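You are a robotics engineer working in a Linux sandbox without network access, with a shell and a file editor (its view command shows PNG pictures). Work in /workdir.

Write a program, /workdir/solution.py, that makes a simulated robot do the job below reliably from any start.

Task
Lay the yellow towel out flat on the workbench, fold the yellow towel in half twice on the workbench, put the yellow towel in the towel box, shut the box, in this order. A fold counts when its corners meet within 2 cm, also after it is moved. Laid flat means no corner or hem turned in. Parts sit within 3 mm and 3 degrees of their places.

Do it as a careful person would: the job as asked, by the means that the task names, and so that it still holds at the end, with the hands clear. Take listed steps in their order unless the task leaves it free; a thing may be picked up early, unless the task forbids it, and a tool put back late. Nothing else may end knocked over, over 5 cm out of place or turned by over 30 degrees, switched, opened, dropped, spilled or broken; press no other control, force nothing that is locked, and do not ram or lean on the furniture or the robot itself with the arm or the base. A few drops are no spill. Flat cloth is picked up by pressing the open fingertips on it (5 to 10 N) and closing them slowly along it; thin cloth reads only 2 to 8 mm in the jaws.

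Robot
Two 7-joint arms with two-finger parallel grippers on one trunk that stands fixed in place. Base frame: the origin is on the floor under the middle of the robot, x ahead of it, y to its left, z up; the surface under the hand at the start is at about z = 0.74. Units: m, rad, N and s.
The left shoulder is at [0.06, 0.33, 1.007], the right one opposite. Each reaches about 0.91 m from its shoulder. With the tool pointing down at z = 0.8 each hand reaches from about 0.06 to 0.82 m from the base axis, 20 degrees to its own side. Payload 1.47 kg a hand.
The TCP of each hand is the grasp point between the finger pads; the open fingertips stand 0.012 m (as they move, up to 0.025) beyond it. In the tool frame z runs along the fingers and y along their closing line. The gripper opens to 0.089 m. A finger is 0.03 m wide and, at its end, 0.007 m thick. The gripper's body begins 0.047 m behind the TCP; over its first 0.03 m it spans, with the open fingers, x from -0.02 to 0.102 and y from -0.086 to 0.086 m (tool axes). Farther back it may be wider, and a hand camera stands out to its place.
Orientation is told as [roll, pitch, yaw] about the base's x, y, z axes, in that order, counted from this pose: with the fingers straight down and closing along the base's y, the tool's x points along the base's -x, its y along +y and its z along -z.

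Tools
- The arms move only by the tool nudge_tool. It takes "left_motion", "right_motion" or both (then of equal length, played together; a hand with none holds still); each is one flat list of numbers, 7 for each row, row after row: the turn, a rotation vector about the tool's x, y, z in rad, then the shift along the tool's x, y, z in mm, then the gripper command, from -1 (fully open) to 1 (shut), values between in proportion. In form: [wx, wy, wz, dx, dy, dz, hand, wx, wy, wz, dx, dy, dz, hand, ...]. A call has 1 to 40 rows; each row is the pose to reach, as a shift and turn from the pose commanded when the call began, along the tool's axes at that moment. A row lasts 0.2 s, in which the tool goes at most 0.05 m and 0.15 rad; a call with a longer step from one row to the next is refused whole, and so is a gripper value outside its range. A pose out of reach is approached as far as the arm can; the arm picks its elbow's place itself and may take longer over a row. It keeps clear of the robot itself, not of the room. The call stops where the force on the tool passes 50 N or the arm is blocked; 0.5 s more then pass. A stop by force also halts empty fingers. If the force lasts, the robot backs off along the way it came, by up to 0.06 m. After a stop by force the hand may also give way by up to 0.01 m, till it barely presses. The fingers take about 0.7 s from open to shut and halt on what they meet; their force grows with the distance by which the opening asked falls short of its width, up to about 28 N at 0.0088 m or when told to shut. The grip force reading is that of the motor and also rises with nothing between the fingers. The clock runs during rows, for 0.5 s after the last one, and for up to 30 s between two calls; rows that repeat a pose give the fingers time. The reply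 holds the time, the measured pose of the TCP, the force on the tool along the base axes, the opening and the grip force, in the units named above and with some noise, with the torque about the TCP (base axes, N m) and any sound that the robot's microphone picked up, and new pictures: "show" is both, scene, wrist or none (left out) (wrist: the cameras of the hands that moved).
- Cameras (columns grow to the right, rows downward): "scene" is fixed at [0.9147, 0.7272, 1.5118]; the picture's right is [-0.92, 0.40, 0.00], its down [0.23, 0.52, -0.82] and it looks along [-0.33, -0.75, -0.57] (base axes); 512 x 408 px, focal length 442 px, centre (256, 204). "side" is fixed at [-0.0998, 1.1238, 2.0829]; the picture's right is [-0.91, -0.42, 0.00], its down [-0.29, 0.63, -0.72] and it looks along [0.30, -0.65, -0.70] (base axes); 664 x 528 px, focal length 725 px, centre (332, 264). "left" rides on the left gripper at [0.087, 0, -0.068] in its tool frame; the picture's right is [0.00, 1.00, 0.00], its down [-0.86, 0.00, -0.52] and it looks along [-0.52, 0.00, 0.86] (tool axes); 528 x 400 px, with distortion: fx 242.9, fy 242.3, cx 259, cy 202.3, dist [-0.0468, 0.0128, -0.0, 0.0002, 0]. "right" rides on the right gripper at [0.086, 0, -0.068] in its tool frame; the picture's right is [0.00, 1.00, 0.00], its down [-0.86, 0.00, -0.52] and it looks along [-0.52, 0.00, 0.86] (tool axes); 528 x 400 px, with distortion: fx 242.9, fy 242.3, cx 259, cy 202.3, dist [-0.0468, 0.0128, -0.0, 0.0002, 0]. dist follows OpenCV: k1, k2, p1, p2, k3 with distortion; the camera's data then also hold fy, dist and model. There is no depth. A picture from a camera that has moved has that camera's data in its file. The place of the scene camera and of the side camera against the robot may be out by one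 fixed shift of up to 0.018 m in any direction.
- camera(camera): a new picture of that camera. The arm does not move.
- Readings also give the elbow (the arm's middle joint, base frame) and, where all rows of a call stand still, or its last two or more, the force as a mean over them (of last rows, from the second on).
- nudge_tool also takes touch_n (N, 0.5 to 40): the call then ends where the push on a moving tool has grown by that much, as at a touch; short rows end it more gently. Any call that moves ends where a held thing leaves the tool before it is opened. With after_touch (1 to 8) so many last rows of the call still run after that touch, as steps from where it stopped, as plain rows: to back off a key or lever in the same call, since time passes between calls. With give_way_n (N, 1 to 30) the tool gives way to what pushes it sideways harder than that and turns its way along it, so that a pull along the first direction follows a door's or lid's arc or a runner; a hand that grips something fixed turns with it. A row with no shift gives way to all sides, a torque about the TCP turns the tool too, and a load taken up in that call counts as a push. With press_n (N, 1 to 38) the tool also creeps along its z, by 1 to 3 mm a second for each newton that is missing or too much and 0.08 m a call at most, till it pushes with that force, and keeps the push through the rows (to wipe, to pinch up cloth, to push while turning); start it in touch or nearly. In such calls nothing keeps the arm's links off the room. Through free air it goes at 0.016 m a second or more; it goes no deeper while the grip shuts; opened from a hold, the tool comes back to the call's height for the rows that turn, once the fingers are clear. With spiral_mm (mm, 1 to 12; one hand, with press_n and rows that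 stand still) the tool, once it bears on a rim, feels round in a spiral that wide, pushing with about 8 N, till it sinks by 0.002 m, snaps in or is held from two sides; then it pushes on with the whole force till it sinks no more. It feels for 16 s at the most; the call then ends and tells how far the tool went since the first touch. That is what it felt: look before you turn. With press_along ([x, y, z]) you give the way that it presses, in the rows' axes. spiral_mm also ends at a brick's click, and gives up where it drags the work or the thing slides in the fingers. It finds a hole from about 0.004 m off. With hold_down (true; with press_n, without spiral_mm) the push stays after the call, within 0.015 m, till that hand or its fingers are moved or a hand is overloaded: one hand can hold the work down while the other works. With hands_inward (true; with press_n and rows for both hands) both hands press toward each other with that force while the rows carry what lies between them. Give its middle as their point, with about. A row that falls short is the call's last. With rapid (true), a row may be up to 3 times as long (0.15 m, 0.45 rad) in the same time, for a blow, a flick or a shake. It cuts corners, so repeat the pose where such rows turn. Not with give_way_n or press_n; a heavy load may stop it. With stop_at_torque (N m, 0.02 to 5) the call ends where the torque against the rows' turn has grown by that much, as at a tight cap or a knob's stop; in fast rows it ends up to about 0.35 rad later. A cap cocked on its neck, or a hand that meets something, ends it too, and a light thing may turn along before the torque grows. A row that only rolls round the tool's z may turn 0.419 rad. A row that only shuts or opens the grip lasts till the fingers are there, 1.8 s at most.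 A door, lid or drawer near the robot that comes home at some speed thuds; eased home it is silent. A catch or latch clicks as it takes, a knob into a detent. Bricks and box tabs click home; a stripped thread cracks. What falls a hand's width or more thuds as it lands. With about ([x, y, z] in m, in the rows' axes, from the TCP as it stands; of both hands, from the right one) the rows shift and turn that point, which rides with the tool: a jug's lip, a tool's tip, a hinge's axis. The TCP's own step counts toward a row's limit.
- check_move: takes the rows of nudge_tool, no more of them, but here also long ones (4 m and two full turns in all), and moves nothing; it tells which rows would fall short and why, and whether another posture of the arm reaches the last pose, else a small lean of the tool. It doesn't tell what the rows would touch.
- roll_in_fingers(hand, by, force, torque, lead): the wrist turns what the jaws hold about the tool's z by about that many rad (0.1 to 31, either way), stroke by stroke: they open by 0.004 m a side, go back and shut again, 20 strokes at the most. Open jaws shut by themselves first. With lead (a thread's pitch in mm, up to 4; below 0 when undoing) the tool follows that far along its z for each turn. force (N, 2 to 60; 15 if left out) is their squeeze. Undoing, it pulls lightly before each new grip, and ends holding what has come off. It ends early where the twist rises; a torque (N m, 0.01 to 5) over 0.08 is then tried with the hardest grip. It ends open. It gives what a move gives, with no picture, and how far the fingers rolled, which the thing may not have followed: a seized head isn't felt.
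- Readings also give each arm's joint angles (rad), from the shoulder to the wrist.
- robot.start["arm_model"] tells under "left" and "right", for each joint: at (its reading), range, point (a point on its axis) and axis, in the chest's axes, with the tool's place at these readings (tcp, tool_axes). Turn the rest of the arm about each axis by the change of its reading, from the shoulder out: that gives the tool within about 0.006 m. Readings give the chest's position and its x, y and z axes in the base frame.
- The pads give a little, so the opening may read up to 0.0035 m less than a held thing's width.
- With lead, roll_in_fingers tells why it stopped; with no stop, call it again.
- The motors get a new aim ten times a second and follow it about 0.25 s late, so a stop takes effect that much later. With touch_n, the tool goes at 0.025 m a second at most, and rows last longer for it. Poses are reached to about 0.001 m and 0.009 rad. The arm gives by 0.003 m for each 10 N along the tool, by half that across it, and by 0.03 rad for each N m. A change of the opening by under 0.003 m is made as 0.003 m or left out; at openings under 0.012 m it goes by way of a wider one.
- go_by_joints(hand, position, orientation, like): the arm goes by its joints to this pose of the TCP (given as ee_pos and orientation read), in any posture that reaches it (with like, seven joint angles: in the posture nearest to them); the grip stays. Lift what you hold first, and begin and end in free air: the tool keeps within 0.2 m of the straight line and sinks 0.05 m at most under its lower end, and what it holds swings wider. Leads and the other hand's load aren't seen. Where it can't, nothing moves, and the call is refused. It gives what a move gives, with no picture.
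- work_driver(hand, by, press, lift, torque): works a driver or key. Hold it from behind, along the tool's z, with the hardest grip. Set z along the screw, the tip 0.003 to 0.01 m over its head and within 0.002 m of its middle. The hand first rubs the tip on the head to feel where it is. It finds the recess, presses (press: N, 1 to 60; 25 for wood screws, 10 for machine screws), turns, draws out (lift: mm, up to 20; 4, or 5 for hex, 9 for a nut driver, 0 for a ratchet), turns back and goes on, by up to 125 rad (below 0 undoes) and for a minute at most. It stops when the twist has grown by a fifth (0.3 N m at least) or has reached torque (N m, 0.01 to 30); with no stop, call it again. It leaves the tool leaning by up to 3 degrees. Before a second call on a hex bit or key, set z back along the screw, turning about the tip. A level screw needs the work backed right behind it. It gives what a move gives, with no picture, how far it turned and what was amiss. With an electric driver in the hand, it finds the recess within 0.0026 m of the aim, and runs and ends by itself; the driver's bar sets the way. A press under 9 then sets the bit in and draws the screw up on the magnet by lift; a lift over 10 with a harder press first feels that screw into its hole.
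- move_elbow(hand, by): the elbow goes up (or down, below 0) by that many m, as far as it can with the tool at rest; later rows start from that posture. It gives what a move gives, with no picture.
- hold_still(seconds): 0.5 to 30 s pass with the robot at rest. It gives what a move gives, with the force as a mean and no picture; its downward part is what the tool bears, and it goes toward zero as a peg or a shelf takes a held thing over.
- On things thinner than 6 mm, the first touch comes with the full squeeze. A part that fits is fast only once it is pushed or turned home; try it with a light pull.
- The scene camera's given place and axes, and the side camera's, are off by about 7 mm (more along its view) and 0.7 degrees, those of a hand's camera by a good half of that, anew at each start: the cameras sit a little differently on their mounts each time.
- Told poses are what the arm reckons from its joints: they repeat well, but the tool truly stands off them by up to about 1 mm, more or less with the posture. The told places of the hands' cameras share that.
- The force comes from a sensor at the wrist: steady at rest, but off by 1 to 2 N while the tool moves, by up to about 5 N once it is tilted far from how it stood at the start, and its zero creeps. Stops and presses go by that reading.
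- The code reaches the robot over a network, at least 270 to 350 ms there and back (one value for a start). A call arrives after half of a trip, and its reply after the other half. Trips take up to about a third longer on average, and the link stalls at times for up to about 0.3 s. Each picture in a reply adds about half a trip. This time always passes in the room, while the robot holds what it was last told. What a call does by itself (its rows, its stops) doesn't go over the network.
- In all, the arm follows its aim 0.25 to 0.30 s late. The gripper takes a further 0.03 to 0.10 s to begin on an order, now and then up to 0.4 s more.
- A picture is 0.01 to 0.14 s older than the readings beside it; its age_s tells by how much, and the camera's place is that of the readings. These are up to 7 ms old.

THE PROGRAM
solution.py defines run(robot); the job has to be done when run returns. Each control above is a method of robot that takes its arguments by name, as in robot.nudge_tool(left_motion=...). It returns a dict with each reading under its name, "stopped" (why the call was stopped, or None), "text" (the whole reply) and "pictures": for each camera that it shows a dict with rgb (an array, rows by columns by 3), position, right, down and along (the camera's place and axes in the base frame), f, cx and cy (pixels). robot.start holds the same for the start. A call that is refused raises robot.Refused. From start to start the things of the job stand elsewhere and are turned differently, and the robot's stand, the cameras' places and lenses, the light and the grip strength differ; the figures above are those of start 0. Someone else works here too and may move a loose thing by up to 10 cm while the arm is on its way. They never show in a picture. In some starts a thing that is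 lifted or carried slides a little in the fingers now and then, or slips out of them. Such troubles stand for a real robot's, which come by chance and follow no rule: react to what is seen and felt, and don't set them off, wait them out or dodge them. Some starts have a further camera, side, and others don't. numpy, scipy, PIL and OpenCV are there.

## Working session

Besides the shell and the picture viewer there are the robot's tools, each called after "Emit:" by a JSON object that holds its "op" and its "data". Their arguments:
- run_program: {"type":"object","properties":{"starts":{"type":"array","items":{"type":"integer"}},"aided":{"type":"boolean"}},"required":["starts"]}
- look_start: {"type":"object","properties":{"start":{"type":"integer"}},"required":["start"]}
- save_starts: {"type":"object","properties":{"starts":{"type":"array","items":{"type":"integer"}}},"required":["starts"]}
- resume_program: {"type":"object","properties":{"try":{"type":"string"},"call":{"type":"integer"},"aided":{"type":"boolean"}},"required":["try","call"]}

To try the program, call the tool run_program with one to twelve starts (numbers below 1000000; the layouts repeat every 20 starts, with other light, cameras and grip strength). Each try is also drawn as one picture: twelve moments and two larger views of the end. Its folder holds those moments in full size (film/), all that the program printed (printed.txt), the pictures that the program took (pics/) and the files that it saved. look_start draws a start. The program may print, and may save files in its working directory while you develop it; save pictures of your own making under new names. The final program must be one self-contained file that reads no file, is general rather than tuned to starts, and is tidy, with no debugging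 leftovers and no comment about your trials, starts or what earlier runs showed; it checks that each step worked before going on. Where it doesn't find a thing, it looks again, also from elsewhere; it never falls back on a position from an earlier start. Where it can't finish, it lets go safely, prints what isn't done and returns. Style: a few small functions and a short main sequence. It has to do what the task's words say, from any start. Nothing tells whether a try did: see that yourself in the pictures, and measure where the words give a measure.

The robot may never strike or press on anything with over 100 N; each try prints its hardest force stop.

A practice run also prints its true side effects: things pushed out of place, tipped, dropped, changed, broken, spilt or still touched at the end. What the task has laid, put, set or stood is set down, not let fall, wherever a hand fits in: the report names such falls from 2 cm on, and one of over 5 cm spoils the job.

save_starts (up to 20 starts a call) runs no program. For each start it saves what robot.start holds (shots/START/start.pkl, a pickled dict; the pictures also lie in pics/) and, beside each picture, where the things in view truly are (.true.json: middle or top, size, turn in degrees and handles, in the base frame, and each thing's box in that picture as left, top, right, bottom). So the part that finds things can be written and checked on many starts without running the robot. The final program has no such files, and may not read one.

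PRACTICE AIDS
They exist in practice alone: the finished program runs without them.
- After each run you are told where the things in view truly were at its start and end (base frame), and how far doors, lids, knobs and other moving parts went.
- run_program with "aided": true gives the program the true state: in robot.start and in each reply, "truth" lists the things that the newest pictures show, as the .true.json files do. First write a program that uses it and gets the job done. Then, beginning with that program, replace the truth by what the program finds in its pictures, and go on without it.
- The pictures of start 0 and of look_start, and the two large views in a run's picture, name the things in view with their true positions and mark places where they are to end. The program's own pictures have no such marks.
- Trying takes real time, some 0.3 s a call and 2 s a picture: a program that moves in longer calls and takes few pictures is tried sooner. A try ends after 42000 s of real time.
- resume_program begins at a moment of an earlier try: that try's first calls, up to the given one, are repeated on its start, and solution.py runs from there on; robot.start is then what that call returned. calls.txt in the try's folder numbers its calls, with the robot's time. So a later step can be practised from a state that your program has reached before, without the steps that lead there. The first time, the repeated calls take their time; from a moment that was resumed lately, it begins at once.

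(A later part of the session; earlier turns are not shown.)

```bash
cd /workdir; cat src/a_rig.py; cat dev/m12.py dev/m15.py dev/m13.py dev/mk2.sh
```

```text
"""Spreads a crumpled towel, folds it twice, lays it in its box and puts the lid on."""
from collections import namedtuple
from contextlib import suppress
from itertools import combinations

import cv2
import numpy as np
from scipy.ndimage import gaussian_filter1d, minimum_filter1d
from scipy.optimize import least_squares
from scipy.spatial.transform import Rotation

# ---------------------------------------------------------------- the robot

HANDS = ("left", "right")
SIDE = {"left": 1.0, "right": -1.0}
SHOULDER = {h: np.array([0.06, 0.33 * SIDE[h], 1.007]) for h in HANDS}
FINGERS_DOWN = np.diag([-1.0, 1.0, -1.0])
UP = np.array([0.0, 0.0, 1.0])
WIDE = 0.089          # full opening of the jaws
FINGER = 0.007        # thickness of a fingertip
BENCH = 0.74
EASY_POSTURE = [0.0, 0.0, 0.0, 1.8, 0.0, 1.4, 0.0]
CLEAR = 0.88          # an empty hand passes over everything at this height


class Trouble(Exception):
    """A step did not go as planned."""


class OutOfReach(Trouble):
    """An arm could not follow its way."""


def vec(*values):
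    return np.array(values, float)


def unit(v):
    return v / np.linalg.norm(v)


def heading(v):
    return np.arctan2(v[1], v[0])


def along(angle):
    return vec(np.cos(angle), np.sin(angle))


def wrapped(angle, period=2 * np.pi):
    return (angle + period / 2) % period - period / 2


def tip_length(gap):
    """How far the fingertips stand beyond the TCP at this opening."""
    return 0.012 + 0.055 * (np.sqrt(1 - ((gap / 2 - 0.009) / 0.055) ** 2) - 0.764)


def pose(xy, z, yaw, gap, lean=(0.0, 0.0)):
    """A hand pose; lean is the level direction the fingers point in, times the angle."""
    return vec(xy[0], xy[1], z, yaw, lean[0], lean[1], gap)


def changed(old, xy=None, z=None, yaw=None, gap=None, lean=None, rise=0.0):
    return pose(old[:2] if xy is None else xy, (old[2] if z is None else z) + rise,
                old[3] if yaw is None else yaw, old[6] if gap is None else gap,
                old[4:6] if lean is None else lean)


def axes_of(p):
    turn = Rotation.from_rotvec([p[5], -p[4], 0]) * Rotation.from_rotvec([0, 0, p[3]])
    return turn.as_matrix() @ FINGERS_DOWN


def overreach(hand, p):
    """By how much the wrist would be too far from the shoulder."""
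    z = axes_of(p)[:, 2]
    d = SHOULDER[hand] - p[:3] + 0.247 * z
    return np.hypot(d @ z, np.linalg.norm(d - (d @ z) * z) - 0.076) - 0.632


def within_reach(hand, p):
    """The pose, leaning away from the shoulder as far as its reach needs."""
    p, out = p.copy(), unit(p[:2] - SHOULDER[hand][:2])
    for _ in range(120):
        if overreach(hand, p) <= 0:
            break
        p[4:6] += 0.01 * out
    return p


def closing_yaw(direction):
    """A yaw with which the jaws close along a direction."""
    return heading(direction) - np.pi / 2


def half_turns(hand, *stations):
    """The half turns to add to the yaws of (xy, yaw) stations to keep the wrist in mid-range."""
    turns = [yaw - heading(xy[:2] - SHOULDER[hand][:2]) for xy, yaw in stations]
    return np.pi * np.round(SIDE[hand] - (max(turns) + min(turns)) / (2 * np.pi))


def other(hand):
    return HANDS[hand == "left"]


class Rig:
    """Moves the hands through way points given in the base frame."""

    def __init__(self, robot):
        self.robot, self.reply = robot, robot.start
        self.aim, self.sent, self.mount = {}, {}, {h: np.zeros(6) for h in HANDS}
        self.aside = {"left": 0.62, "right": -0.43}
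        for hand in HANDS:
            self.take_reading(hand, 0.0 if self.reply[hand + "_gripper_force"] > 2 else self.gap(hand))

    def call(self, control, **arguments):
        try:
            self.reply = getattr(self.robot, control)(**arguments)
        except self.robot.Refused as refusal:
            raise Trouble(str(refusal))

    def gap(self, hand):
        return self.reply[hand + "_grip_width"]

    def force(self, hand):
        return np.array(self.reply[hand + "_ft_force"])

    def measured(self, hand):
        turn = Rotation.from_euler("xyz", self.reply[hand + "_orientation"])
        return np.array(self.reply[hand + "_ee_pos"]), turn.as_matrix() @ FINGERS_DOWN

    def take_reading(self, hand, gap):
        position, axes = self.sent[hand] = self.measured(hand)
        level = axes[:2, 2]
        lean = level * np.arctan2(np.linalg.norm(level), -axes[2, 2]) / max(np.linalg.norm(level), 1e-9)
        x = Rotation.from_rotvec([-lean[1], lean[0], 0]).apply(axes[:, 0])
        near = self.aim[hand][3] if hand in self.aim else 2.2 * SIDE[hand]
        self.aim[hand] = pose(position, position[2], near + wrapped(heading(-x) - near), gap, lean)

    def rows(self, hand, poses):
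        origin, axes = self.sent[hand]
        flat = []
        for p in poses:
            flat += [*Rotation.from_matrix(axes.T @ axes_of(p)).as_rotvec(),
                     *(1000 * axes.T @ (p[:3] - origin)), np.clip(1 - 2 * p[6] / WIDE, -1, 1)]
        return [float(v) for v in flat]

    def play(self, paths, **options):
        """Runs one row for each pose; tells whether a touch that was asked for ended it."""
        for start in range(0, len(next(iter(paths.values()))), 40):
            part = {h: path[start:start + 40] for h, path in paths.items()}
            real = {h: [within_reach(h, p) for p in path] for h, path in part.items()}
            self.call("nudge_tool", **{h + "_motion": self.rows(h, real[h]) for h in part}, **options)
            stopped, short = self.reply["stopped"], "out of reach" in self.reply["text"]
            for hand in part:
                end, reached = real[hand][-1], self.measured(hand)[0]
                in_the_air = end[2] > BENCH + 0.04
                self.aim[hand], self.sent[hand] = part[hand][-1], (reached if in_the_air else end[:3], axes_of(end))
                if stopped or short or "press_n" in options or np.linalg.norm(reached - end[:3]) > (0.0055 if in_the_air else 0.014):
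                    self.take_reading(hand, end[6])
            if stopped and "as was asked" in stopped:
                return True
            if stopped and "left the tool" in stopped and all(path[0][6] > 0.03 for path in part.values()):
                return self.move({h: path[-1:] for h, path in paths.items()}, 0.08, **options)
            if stopped or short:
                raise Trouble(stopped) if stopped else OutOfReach("a pose is out of reach")
        return False

    def move(self, ways, speed=0.22, rest=0, **options):
        """Takes each hand through its list of poses; the hands pass their way points together."""
        paths = {h: [self.aim[h]] for h in ways}
        for k in range(max(map(len, ways.values()))):
            legs = {h: (paths[h][-1], way[min(k, len(way) - 1)]) for h, way in ways.items()}
            steps = max(self.steps(h, a, b, speed) for h, (a, b) in legs.items())
            if any(np.abs(b - a).max() > 1e-5 for a, b in legs.values()):
                for hand, (a, b) in legs.items():
                    paths[hand] += list(np.linspace(a, b, steps + 1)[1:])
        return self.play({h: path[1:] + path[-1:] * rest for h, path in paths.items()}, **options)

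    @staticmethod
    def steps(hand, a, b, speed):
        steps = max(1, int(np.ceil(np.linalg.norm((b - a)[:3]) / (0.2 * speed))), int(np.ceil(abs(b[3] - a[3]) / 0.13)))
        while True:
            turns = Rotation.from_matrix([axes_of(within_reach(hand, p)) for p in np.linspace(a, b, steps + 1)])
            if (turns[:-1].inv() * turns[1:]).magnitude().max() < 0.135:
                return steps
            steps += 1 + steps // 8

    def parked(self, hand):
        return pose((0.38, self.aside[hand]), 1.02, SIDE[hand] * np.pi, WIDE)

    def travel(self, goals):
        """Takes empty hands over the things on the bench to their goals; a hand without one parks."""
        goals = {h: goals.get(h, self.parked(h)) for h in HANDS}
        goals = {h: p for h, p in goals.items() if np.abs(p - self.aim[h]).max() > 1e-4}
        if not goals:
            return
        high = lambda p, z=CLEAR: changed(p, z=max(p[2], z))
        slowly_down = lambda p: [changed(p, z=z) for z in np.arange(CLEAR - 0.05, p[2], -0.014)] + [p]
        ways = lambda: {h: [high(self.aim[h]), high(p), *slowly_down(p)] for h, p in goals.items()}
        try:
            for hand in filter(self.is_twisted, goals):
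                self.move({hand: [high(self.aim[hand], CLEAR + 0.07)]}, rest=1)
                self.swing(hand, self.aim[hand])
            self.move(ways())
        except OutOfReach:
            for hand in sorted(goals, key=lambda h: -SIDE[h] * (goals[h][1] - self.aim[h][1])):
                if not self.swing(hand, high(goals[hand], CLEAR + 0.07)):
                    self.swing(hand, self.parked(hand))
            self.move(ways())

    def is_twisted(self, hand):
        """Whether the upper arm has drifted toward the end of a joint."""
        return np.abs(self.reply[hand + "_joint angles"][:3]).max() > 1.5

    def swing(self, hand, goal):
        """Goes to a pose by the joints, in a posture far from their ends; tells whether there was a way."""
        real = within_reach(hand, goal)
        angles = Rotation.from_matrix(axes_of(real) @ FINGERS_DOWN).as_euler("xyz")
        try:
            self.call("go_by_joints", hand=hand, position=real[:3].tolist(), orientation=angles.tolist(), like=EASY_POSTURE)
        except Trouble:
            return False
        self.aim[hand] = goal
        self.take_reading(hand, goal[6])
        return True

    def set_gap(self, hands, gap):
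        self.play({h: [changed(self.aim[h], gap=gap)] for h in hands})

    def touch_down(self, hand, lowest, force=4):
        """Lowers the hand gently; tells whether it met something."""
        return self.move({hand: [changed(self.aim[hand], z=lowest)]}, speed=0.025, touch_n=force)

    def press(self, hands, force):
        self.play({h: [self.aim[h]] * 5 for h in hands}, press_n=force)

    def holds(self, hand):
        return self.aim[hand][6] == 0 and self.gap(hand) > 0.0015

    def look(self, hand):
        return View(self.robot.camera(camera=hand)["pictures"][hand], self.mount[hand])
_ft = find_towel
class Late(Exception): pass
def find_towel(rig, near, hand=None, layers=1):
    if layers == 1 and rig.reply['time_s'] > LATE: raise Late
    return _ft(rig, near, hand, layers)
LATE = 1150
_cm = corners_meet
def corners_meet(*a):
    """logs both probes always"""
    global all
    import builtins
    all = lambda g: builtins.all(list(g))
    try: r = _cm(*a)
    finally: del all
    print('@  meet', r)
    return True
def run(robot):
    rig = Rig(robot); site = Site(rig); rng = np.random.default_rng(int(robot.start['pictures']['scene']['rgb'].sum())); ok = False
    for k in range(8):
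        if rig.reply['time_s'] > LATE - 170: break
        ok = False; DEPTH[2] = rng.choice([.057, .063]); DEPTH[4] = rng.choice([.063, .068])
        try:
            pack_towel(rig, site); ok = True
            rig.travel({'right': changed(rig.aim['right'], z=0.9, gap=WIDE)}); rig.look('right'); corners(rig, 'boxend')
        except Trouble as trouble: recover(rig, site, trouble)
        except Late: break
    for k in range(3 * ok):
        try: k and free_box(rig, site); shut_box(rig, site); break
        except Trouble as trouble: recover(rig, site, trouble)
    rig.travel({})
import glob, re
def setup(robot):
    """rig and site from the log of the try that is resumed"""
    rig = Rig(robot); site = Site.__new__(Site); site.near = .3
    T = open(f'/workdir/runs/{TRY}/log.txt').read() if 0 else LOG
    m = re.search(r'mount \[(.*?)\] \[(.*?)\]', T); rig.mount['right'], site.box = (np.array(x.split(), float) for x in m.groups())
    rig.aside['right'] = min(site.box[1], -.43); rig.ids = IDS
    return rig, site
def run(robot):
    rig, site = setup(robot)
    DEPTH[4] = D4
    p = rig.look('right').patches('towel', BENCH + 4 * LAYER)[0]; corners(rig, 'fold2')
    stow(rig, site.box, p); find_box(rig, site.box)
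def run(robot):
    rig, site = setup(robot); site.lid = A(.425, .177, PI / 2); site.tray = np.zeros((0, 2), np.float32); lf = lay_flat
    for n in 'make_room smooth_corners lay_flat fold_lengthwise'.split(): globals()[n] = lambda *a: None
    globals()['fold_across'] = lambda *a: rig.look('right').patches('towel', BENCH + 4 * LAYER)[0].middle
    pack_towel(rig, site); find_box(rig, site.box); site.towel = site.box[:2]
    globals()['LATE'] = 600
    try: lf(rig, site)
    except Late: pass
#!/bin/sh
cd /workdir; cat src/[a-y]_*.py dev/dbg.py $(for f in "$@"; do echo dev/$f.py; done) > solution.py; python3 -c "import ast;ast.parse(open('solution.py').read())"; date
```

```bash
cd /workdir; cat src/b_see.py src/c_find.py
```

```text
# ---------------------------------------------------------------- pictures

BOX = vec(0.25, 0.19)         # outer size of the box and of its lid
RIM = BENCH + 0.055
PLATE, PLUG = 0.004, 0.007    # thickness of the lid's plate and of the plug under it
LID_TOP = BENCH + PLUG + PLATE
KNOB = 0.03
TOWEL = vec(0.40, 0.277)
LAYER = 0.004
BLUR = 0.7                    # pixels by which an outline lies inside the true edge


class View:
    """A picture with its camera's geometry and the colours of the things in it."""

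    def __init__(self, picture, mount=np.zeros(6)):
        self.told = np.array(picture["position"]), np.column_stack([picture[k] for k in ("right", "down", "along")])
        self.lens = np.array([[picture["f"], 0, picture["cx"]], [0, picture.get("fy", picture["f"]), picture["cy"]], [0, 0, 1.0]])
        self.dist = np.array(picture.get("dist", np.zeros(5)), float)
        self.remount(mount)
        rgb = cv2.GaussianBlur(np.asarray(picture["rgb"], np.float32), (0, 0), 0.7) + 1
        top, low = rgb.max(2), rgb.min(2)
        grey = (top - low < 0.25 * top) & (top > np.percentile(top, 35)) & (top < 250)
        rgb /= np.median(rgb[grey], 0) if grey.sum() > 500 else np.median(rgb)
        red, green, blue = cv2.resize(rgb, None, fx=2, fy=2, interpolation=cv2.INTER_LINEAR).transpose(2, 0, 1)
        warmth, near = red - blue, np.ones((11, 11))
        tinted = cv2.dilate(((warmth > 0.24 * red) & (warmth > 0.06)).astype(np.uint8), near) > 0
        warm = tinted & (warmth > np.minimum(0.33 * red, 0.5 * cv2.dilate(warmth, near)))
        reddish = red - green > 0.40 * warmth
        self.richness = warmth / red
        self.masks = {"towel": warm & ~reddish, "wood": warm & reddish,
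                      "tray": (warmth < -0.25 * blue) & (blue > 0.3),
                      "pale": (np.abs(warmth) < 0.2 * red) & (red > 0.5),
                      "dark": (np.maximum(red, blue) < 0.33) & ~warm}

    def remount(self, mount):
        """Corrects the told place of the camera by a small turn and shift in its own axes."""
        position, axes = self.told
        self.position, self.axes = position + axes @ mount[3:], axes @ Rotation.from_rotvec(mount[:3]).as_matrix()

    def slopes(self, pixels):
        return cv2.undistortPoints(np.reshape(pixels, (-1, 1, 2)).astype(float), self.lens, self.dist)[:, 0]

    def on_plane(self, slopes, z):
        rays = np.column_stack([slopes, np.ones(len(slopes))]) @ self.axes.T
        return (self.position + rays * ((z - self.position[2]) / np.minimum(rays[:, 2:], -0.05)))[:, :2]

    def slopes_to(self, points):
        local = (points - self.position) @ self.axes
        return local[:, :2] / np.maximum(local[:, 2:], 0.01)

    def shows(self, colour, xy, z):
        """For each point at height z, whether the picture has this colour there."""
        slopes = self.slopes_to(np.column_stack([xy, np.full(len(xy), z)])).clip(-1.6, 1.6)
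        pixels = cv2.projectPoints(np.column_stack([slopes, np.ones(len(xy))]), np.zeros(3), np.zeros(3), self.lens, self.dist)[0]
        mask = np.pad(self.masks[colour], 1)
        column, row = np.clip(2 * pixels[:, 0] + 2, 0, vec(*mask.shape[::-1]) - 1).astype(int).T
        return mask[row, column]

    def patches(self, colour, z):
        """The patches of a colour that may lie on the bench, the largest first."""
        opened = lambda name, size: cv2.morphologyEx(self.masks[name].astype(np.uint8), cv2.MORPH_OPEN, np.ones((size, size)))
        hidden = cv2.dilate(opened("dark", 13), np.ones((11, 11)))
        hidden[:3], hidden[-3:], hidden[:, :3], hidden[:, -3:] = 1, 1, 1, 1
        found = []
        for contour in cv2.findContours(opened(colour, 3), cv2.RETR_EXTERNAL, cv2.CHAIN_APPROX_NONE)[0]:
            pixels = contour[:, 0]
            if len(pixels) < 80:
                continue
            inside = cv2.drawContours(np.zeros_like(hidden), [contour], 0, 1, -1) > 0
            if colour != "towel" or np.percentile(self.richness[inside], 75) > 0.52:
                found.append(Patch(self, self.slopes(pixels / 2 - 0.25), hidden[pixels[:, 1], pixels[:, 0]] == 0, z))
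        return sorted((p for p in found if 0.2 < p.middle[0] < 1.05 and abs(p.middle[1]) < 0.9), key=lambda p: -p.area)

    def knobs(self, z):
        """Where round, pale spots of the knob's size lie amid wood."""
        contours, family = cv2.findContours(self.masks["wood"].astype(np.uint8), cv2.RETR_CCOMP, cv2.CHAIN_APPROX_NONE)
        holes = [self.on_plane(self.slopes(c / 2 - 0.25), z) for k, c in enumerate(contours) if family[0, k, 3] >= 0 and len(c) > 40]
        circles = [(*cv2.minEnclosingCircle(h.astype(np.float32)), cv2.contourArea(h.astype(np.float32))) for h in holes]
        return [vec(*xy) for xy, radius, area in circles
                if 0.7 < 2 * radius / KNOB < 1.7 and area > 1.8 * radius ** 2 and self.shows("pale", np.array([xy]), z)[0]]


class Patch:
    """The outline of a patch of colour; where it is not clear, something hides its true edge."""

    def __init__(self, view, slopes, clear, z):
        self.view, self.slopes, self.clear = view, slopes, clear
        self.bounds = slopes[clear & (beyond_hull(slopes, slopes) > -0.008)][::3]
        self.outline = view.on_plane(slopes, z)
        self.area = cv2.contourArea(self.outline.astype(np.float32))
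        middle, size, angle = cv2.minAreaRect(self.outline.astype(np.float32))
        self.middle, self.size = vec(*middle), np.sort(size)[::-1]
        self.yaw = np.radians(angle) + (size[0] < size[1]) * np.pi / 2
        self.whole = clear.mean() > 0.98


def block_corners(place, size, heights):
    """The corners of an upright block at place = (x, y, yaw)."""
    length, width = along(place[2]) * size[0] / 2, along(place[2] + np.pi / 2) * size[1] / 2
    return np.array([[*(place[:2] + a * length + b * width), z] for z in heights for a, b in ((1, 1), (-1, 1), (-1, -1), (1, -1))])


def footprint(place, size=BOX):
    return block_corners(place, size, [0])[:, :2].astype(np.float32)


def box_in(view):
    """The wooden patch that is as large as the box and has no knob."""
    knobs = view.knobs(RIM)
    for patch in view.patches("wood", RIM):
        if 0.5 < patch.area / BOX.prod() < 1.6 and patch.size[0] < 0.34 and all(np.linalg.norm(k - patch.middle) > 0.08 for k in knobs):
            return patch


Lid = namedtuple("Lid", "middle yaw whole")


def lid_in(view):
    """Of the rectangles around a knob, the one whose border best parts wood from the rest."""
    def wood_on(place, margin):
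        corners = footprint(place, BOX + 2 * margin)
        return view.shows("wood", np.vstack(np.linspace(corners, np.roll(corners, 1, 0), 30)), LID_TOP).mean()

    places = [vec(*knob, yaw) for knob in view.knobs(LID_TOP + 0.017) for yaw in np.arange(-np.pi / 2, np.pi / 2, 0.02)]
    contrasts = [np.mean([wood_on(place, -margin) - wood_on(place, margin) for margin in (0.003, 0.006, 0.012)]) for place in places]
    if max(contrasts, default=0) > 0.35:
        place = places[np.argmax(contrasts)]
        return Lid(place[:2], place[2], True)


def beyond_hull(points, others):
    """How far each point lies outside the convex hull of others."""
    hull = others[cv2.convexHull(1000 * others.astype(np.float32), returnPoints=False)[:, 0]]
    edges = np.roll(hull, -1, 0) - hull
    normals = edges[:, ::-1] * (1, -1) / np.linalg.norm(edges, axis=1, keepdims=True)
    return (points @ normals.T - (hull * normals).sum(1)).max(1)


def outline_gaps(patch, corners):
    """How many pixels each point of the outline lies outside the picture of a block."""
    return beyond_hull(patch.bounds, patch.view.slopes_to(corners)) * patch.view.lens[0, 0]


def softened(gaps, scale):
    return np.sign(gaps) * scale * np.sqrt(np.log1p((gaps / scale) ** 2))


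def fit_block(patch, place, heights, slack=0.001):
    """Fits a block as large as the box: (x, y, yaw, rise, two slopes), and the share of the outline that agrees."""
    def gaps(q):
        corners = block_corners(q[:3], BOX, vec(*heights) + q[3])
        corners[:, 2] += (corners[:, :2] - q[:2]) @ q[4:]
        return outline_gaps(patch, corners) + BLUR

    q = vec(*place[:3], 0, 0, 0)
    for scale in (20, 4, 0.7):
        q = least_squares(lambda q: np.append(softened(gaps(q), scale), q[3:] / slack), q, x_scale=0.004).x
    return q, np.mean(np.abs(gaps(q)) < 2)


def fit_mount(patches, place):
    """The correction of a camera's told place with which its views of the box agree, and the box's place."""
    def errors(q, scale):
        for patch in patches:
            patch.view.remount(q[:6])
        corners = block_corners(q[6:9], BOX, (BENCH, RIM))
        gaps = np.concatenate([outline_gaps(patch, corners) + q[9] for patch in patches])
        return np.concatenate([softened(gaps, scale), q[:3] / 0.0017, q[3:6] / 0.001])

    q = vec(*np.zeros(6), *place, BLUR)
    for scale in (4, 0.7):
        fit = least_squares(errors, q, args=(scale,), x_scale=[0.004] * 9 + [1])
        q = fit.x
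    return q[:6], q[6:9], np.mean(np.abs(fit.fun) < 1)


Corner = namedtuple("Corner", "tip inward opening blunt flaw")


def ring_of(outline, step=0.002):
    """The outline as evenly spaced points, counter-clockwise."""
    points = gaussian_filter1d(outline, 1.5, axis=0, mode="wrap")
    if cv2.contourArea(points.astype(np.float32), oriented=True) < 0:
        points = points[::-1]
    points = np.vstack([points, points[:1]])
    way = np.append(0, np.linalg.norm(np.diff(points, axis=0), axis=1).cumsum())
    return np.column_stack([np.interp(np.arange(0, way[-1], step), way, points[:, k]) for k in (0, 1)])


def line_through(points):
    """A point on the best line, its direction from the first point to the last, and the points' scatter."""
    middle = points.mean(0)
    _, spread, axes = np.linalg.svd(points - middle)
    return middle, axes[0] * np.sign(axes[0] @ (points[-1] - points[0])), spread[1] / np.sqrt(len(points))


def meeting_of(a, u, b, v):
    return a + u * np.linalg.lstsq(np.column_stack([u, -v]), b - a, rcond=None)[0][0]


def corners_of(outline):
    """The tips of an outline; the flaw tells how unlike a crisp, square cloth corner each one is."""
    ring = ring_of(outline)
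    angle = (heading((np.roll(ring, 13, 0) - ring).T) - heading((np.roll(ring, -13, 0) - ring).T)) % (2 * np.pi)
    corners = []
    for i in np.flatnonzero((angle == minimum_filter1d(angle, 17, mode="wrap")) & (angle < 2.45)):
        (a, u, rough_u), (b, v, rough_v) = (line_through(ring.take(i + way * np.arange(4, 24), 0, mode="wrap")) for way in (1, -1))
        opening = (heading(v) - heading(u)) % (2 * np.pi)
        inward = unit(ring.take(i + np.arange(-20, 21), 0, mode="wrap").mean(0) - ring[i])
        near = ring.take(i + np.arange(-6, 7), 0, mode="wrap")
        tip = near[np.argmin(near @ inward)]
        blunt = np.linalg.norm(meeting_of(a, u, b, v) - tip)
        flaw = min(blunt / 0.007, 2) + min((rough_u + rough_v) / 0.002, 1.5) + abs(opening - np.pi / 2) / (0.3 if opening > np.pi / 2 else 0.8)
        corners.append(Corner(tip - 0.002 * inward, inward, opening, blunt, flaw))
    return corners


def rectangle_of(patch):
    """Where the hems of a rectangle that lies across the bench meet: near left, near right, far right, far left."""
    left = along(wrapped(patch.yaw - np.pi / 2, np.pi) + np.pi / 2)
    frame = np.array([(left[1], -left[0]), left])
    ring = (ring_of(patch.outline) - patch.middle) @ frame.T
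    corners = []
    for signs in ((-1, 1), (-1, -1), (1, -1), (1, 1)):
        inset = patch.size[::-1] / 2 - ring * signs
        hems = [ring[(inset[:, k] < np.minimum(0.035, inset[:, 1 - k] - 0.012)) & (abs(inset[:, 1 - k] - 0.065) < 0.04)] for k in (0, 1)]
        if min(map(len, hems)) < 15:
            raise Trouble("the towel is not a rectangle")
        (a, u, _), (b, v, _) = map(line_through, hems)
        corners.append(meeting_of(a, u, b, v))
    return patch.middle + np.array(corners) @ frame


# ---------------------------------------------------------------- finding things

VANTAGES = [(0.50, -0.48), (0.50, -0.15), (0.50, 0.20), (0.62, 0.42), (0.66, -0.42), (0.66, -0.08)]


def nearer_hand(xy):
    return "left" if xy[1] > 0.0 else "right"


def look_at(rig, hand, xy, height=1.05, yaw=None):
    """A view from above in which the open fingers do not hide the place."""
    yaw = SIDE[hand] * np.pi if yaw is None else yaw
    rig.travel({hand: pose(xy - 0.05 * along(yaw), height, yaw, WIDE)})
    return rig.look(hand)


def search(rig, name, pick, near, hand=None):
    """The whole outline of a thing: looks at a likely place first and then all over the bench."""
    for place in [near, *sorted(VANTAGES, key=lambda v: np.linalg.norm(v - near))]:
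        for height in (1.05, 1.08, 1.14):
            patch = pick(look_at(rig, hand or nearer_hand(place), vec(*place), height))
            if patch is None:
                break
            if patch.whole or height > 1.1:
                return patch
            place = np.clip(patch.middle + (0, 0.03), (0.33, -0.62), (0.70, 0.45))
        hand = None
    raise Trouble(f"the {name} is nowhere to be seen")


def grip_yaw(hand, place):
    """The yaw with which the jaws close along the long side of the lid or the box."""
    middle = 0.75 * np.pi * SIDE[hand]
    return middle + wrapped(place[2] - np.pi / 2 - middle, np.pi)


def find_lid(rig, hand, place):
    """The lid's place (x, y, yaw), seen from right above it."""
    for _ in range(4):
        lid = lid_in(look_at(rig, hand, place[:2], LID_TOP + 0.26, grip_yaw(hand, place))) or search(rig, "lid", lid_in, place[:2])
        moved, place = np.linalg.norm(lid.middle - place[:2]), vec(*lid.middle, lid.yaw)
        if moved < 0.03:
            return place
    raise Trouble("the lid is not clearly seen")


def find_box(rig, place):
    """The box's place (x, y, yaw), seen from right above it."""
    for _ in range(4):
        patch = box_in(look_at(rig, "right", place[:2], RIM + 0.26, grip_yaw("right", place))) or search(rig, "box", box_in, place[:2])
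        seen, share = fit_block(patch, vec(*patch.middle, patch.yaw), (BENCH, RIM))
        moved, place = np.linalg.norm(seen[:2] - place[:2]), vec(*seen[:2], wrapped(seen[2], np.pi))
        if share > 0.85 and moved < 0.03 and patch.clear.mean() > 0.8:
            return place
    raise Trouble("the box is not clearly seen")


def find_towel(rig, near, hand=None, layers=1):
    def largest(view):
        return next((p for p in view.patches("towel", BENCH + layers * LAYER) if p.area > 0.004), None)

    return search(rig, "towel", largest, near, hand)


def calibrate(rig):
    """Finds the box, and from three sides of it how the right hand's camera truly sits."""
    box = vec(*VANTAGES[0], 0)
    for _ in range(3):
        box = find_box(rig, box)
        stands = ((-0.5, (0.03, 0.02), 1.08), (-1.0, (0.02, -0.06), 1.0), (-1.5, (-0.04, 0.02), 1.08))
        patches = [box_in(look_at(rig, "right", box[:2] + shift, z, turn * np.pi)) for turn, shift, z in stands]
        if all(patches):
            mount, box, share = fit_mount(patches, box)
            if share > 0.85:
                rig.mount["right"] = mount
                return box
    raise Trouble("the views of the box do not agree")


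def overlap(a, b):
    return min(len(a), len(b)) > 2 and cv2.intersectConvexConvex(a, b)[0] > 0


class Site:
    """Where the things stand, and the free strip of the bench between them."""

    def __init__(self, rig):
        self.box, self.lid = calibrate(rig), vec(0.42, 0.20, np.pi / 2)
        self.tray, self.near = np.zeros((0, 2), np.float32), 0.30
        rig.aside["right"] = min(self.box[1], rig.aside["right"])
        self.find_edge(look_at(rig, "right", self.box[:2] + (0, 0.3)))
        self.survey(rig)
        self.towel = self.tray.mean(0) if len(self.tray) else self.origin + (0.17, 0)

    def survey(self, rig):
        self.lid = find_lid(rig, "left", self.lid)
        self.tray = self.tray_in(look_at(rig, "left", self.lid[:2] + (0.22, 0)))

    @staticmethod
    def tray_in(view):
        parts = [p.outline for p in view.patches("tray", BENCH + 0.02)]
        return cv2.convexHull(np.vstack(parts).astype(np.float32))[:, 0] if parts else np.zeros((0, 2), np.float32)

    @property
    def right(self):
        return footprint(self.box)[:, 1].max()

    @property
    def left(self):
        tray = self.tray[self.tray[:, 0] < self.near + 0.33]
        return min(footprint(self.lid)[:, 1].min(), tray[:, 1].min(initial=1))

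    @property
    def middle(self):
        """The y of the middle of the spread towel, with more room beside the tall box."""
        return self.right + TOWEL[0] / 2 + np.clip(self.left - self.right - TOWEL[0] - 0.03, 0.05, 0.085)

    @property
    def origin(self):
        """The middle of the spread towel's near hem."""
        return vec(self.near, self.middle)

    def find_edge(self, view):
        """Sets how near to the robot the towel may lie on the bench."""
        xs = np.arange(0.44, 0.25, -0.005)
        ys = np.linspace(self.right + 0.08, self.right + 0.3, 9)
        bench = [np.mean(view.shows("pale", np.column_stack([np.full(9, x), ys]), BENCH)) > 0.5 for x in xs]
        self.near = max(0.30, xs[np.argmin(bench + [False]) - 1] + 0.03)

    def is_free(self, view):
        """Whether a view shows nothing but the towel on the strip."""
        grid = self.origin + 0.01 * np.mgrid[0:28, -21:23].reshape(2, -1).T
        return sum(view.shows(colour, grid, BENCH + LAYER).sum() for colour in ("wood", "tray")) < 25

    def room_for(self, xy, closing, gap):
        """Whether fingers that stand on the bench there miss the box and the tray."""
        fingers = lambda beyond: footprint(vec(*xy, heading(closing)), (gap + 2 * beyond, 0.036))
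        return not (overlap(fingers(0.025), footprint(self.box)) or overlap(fingers(0.012), self.tray))
```

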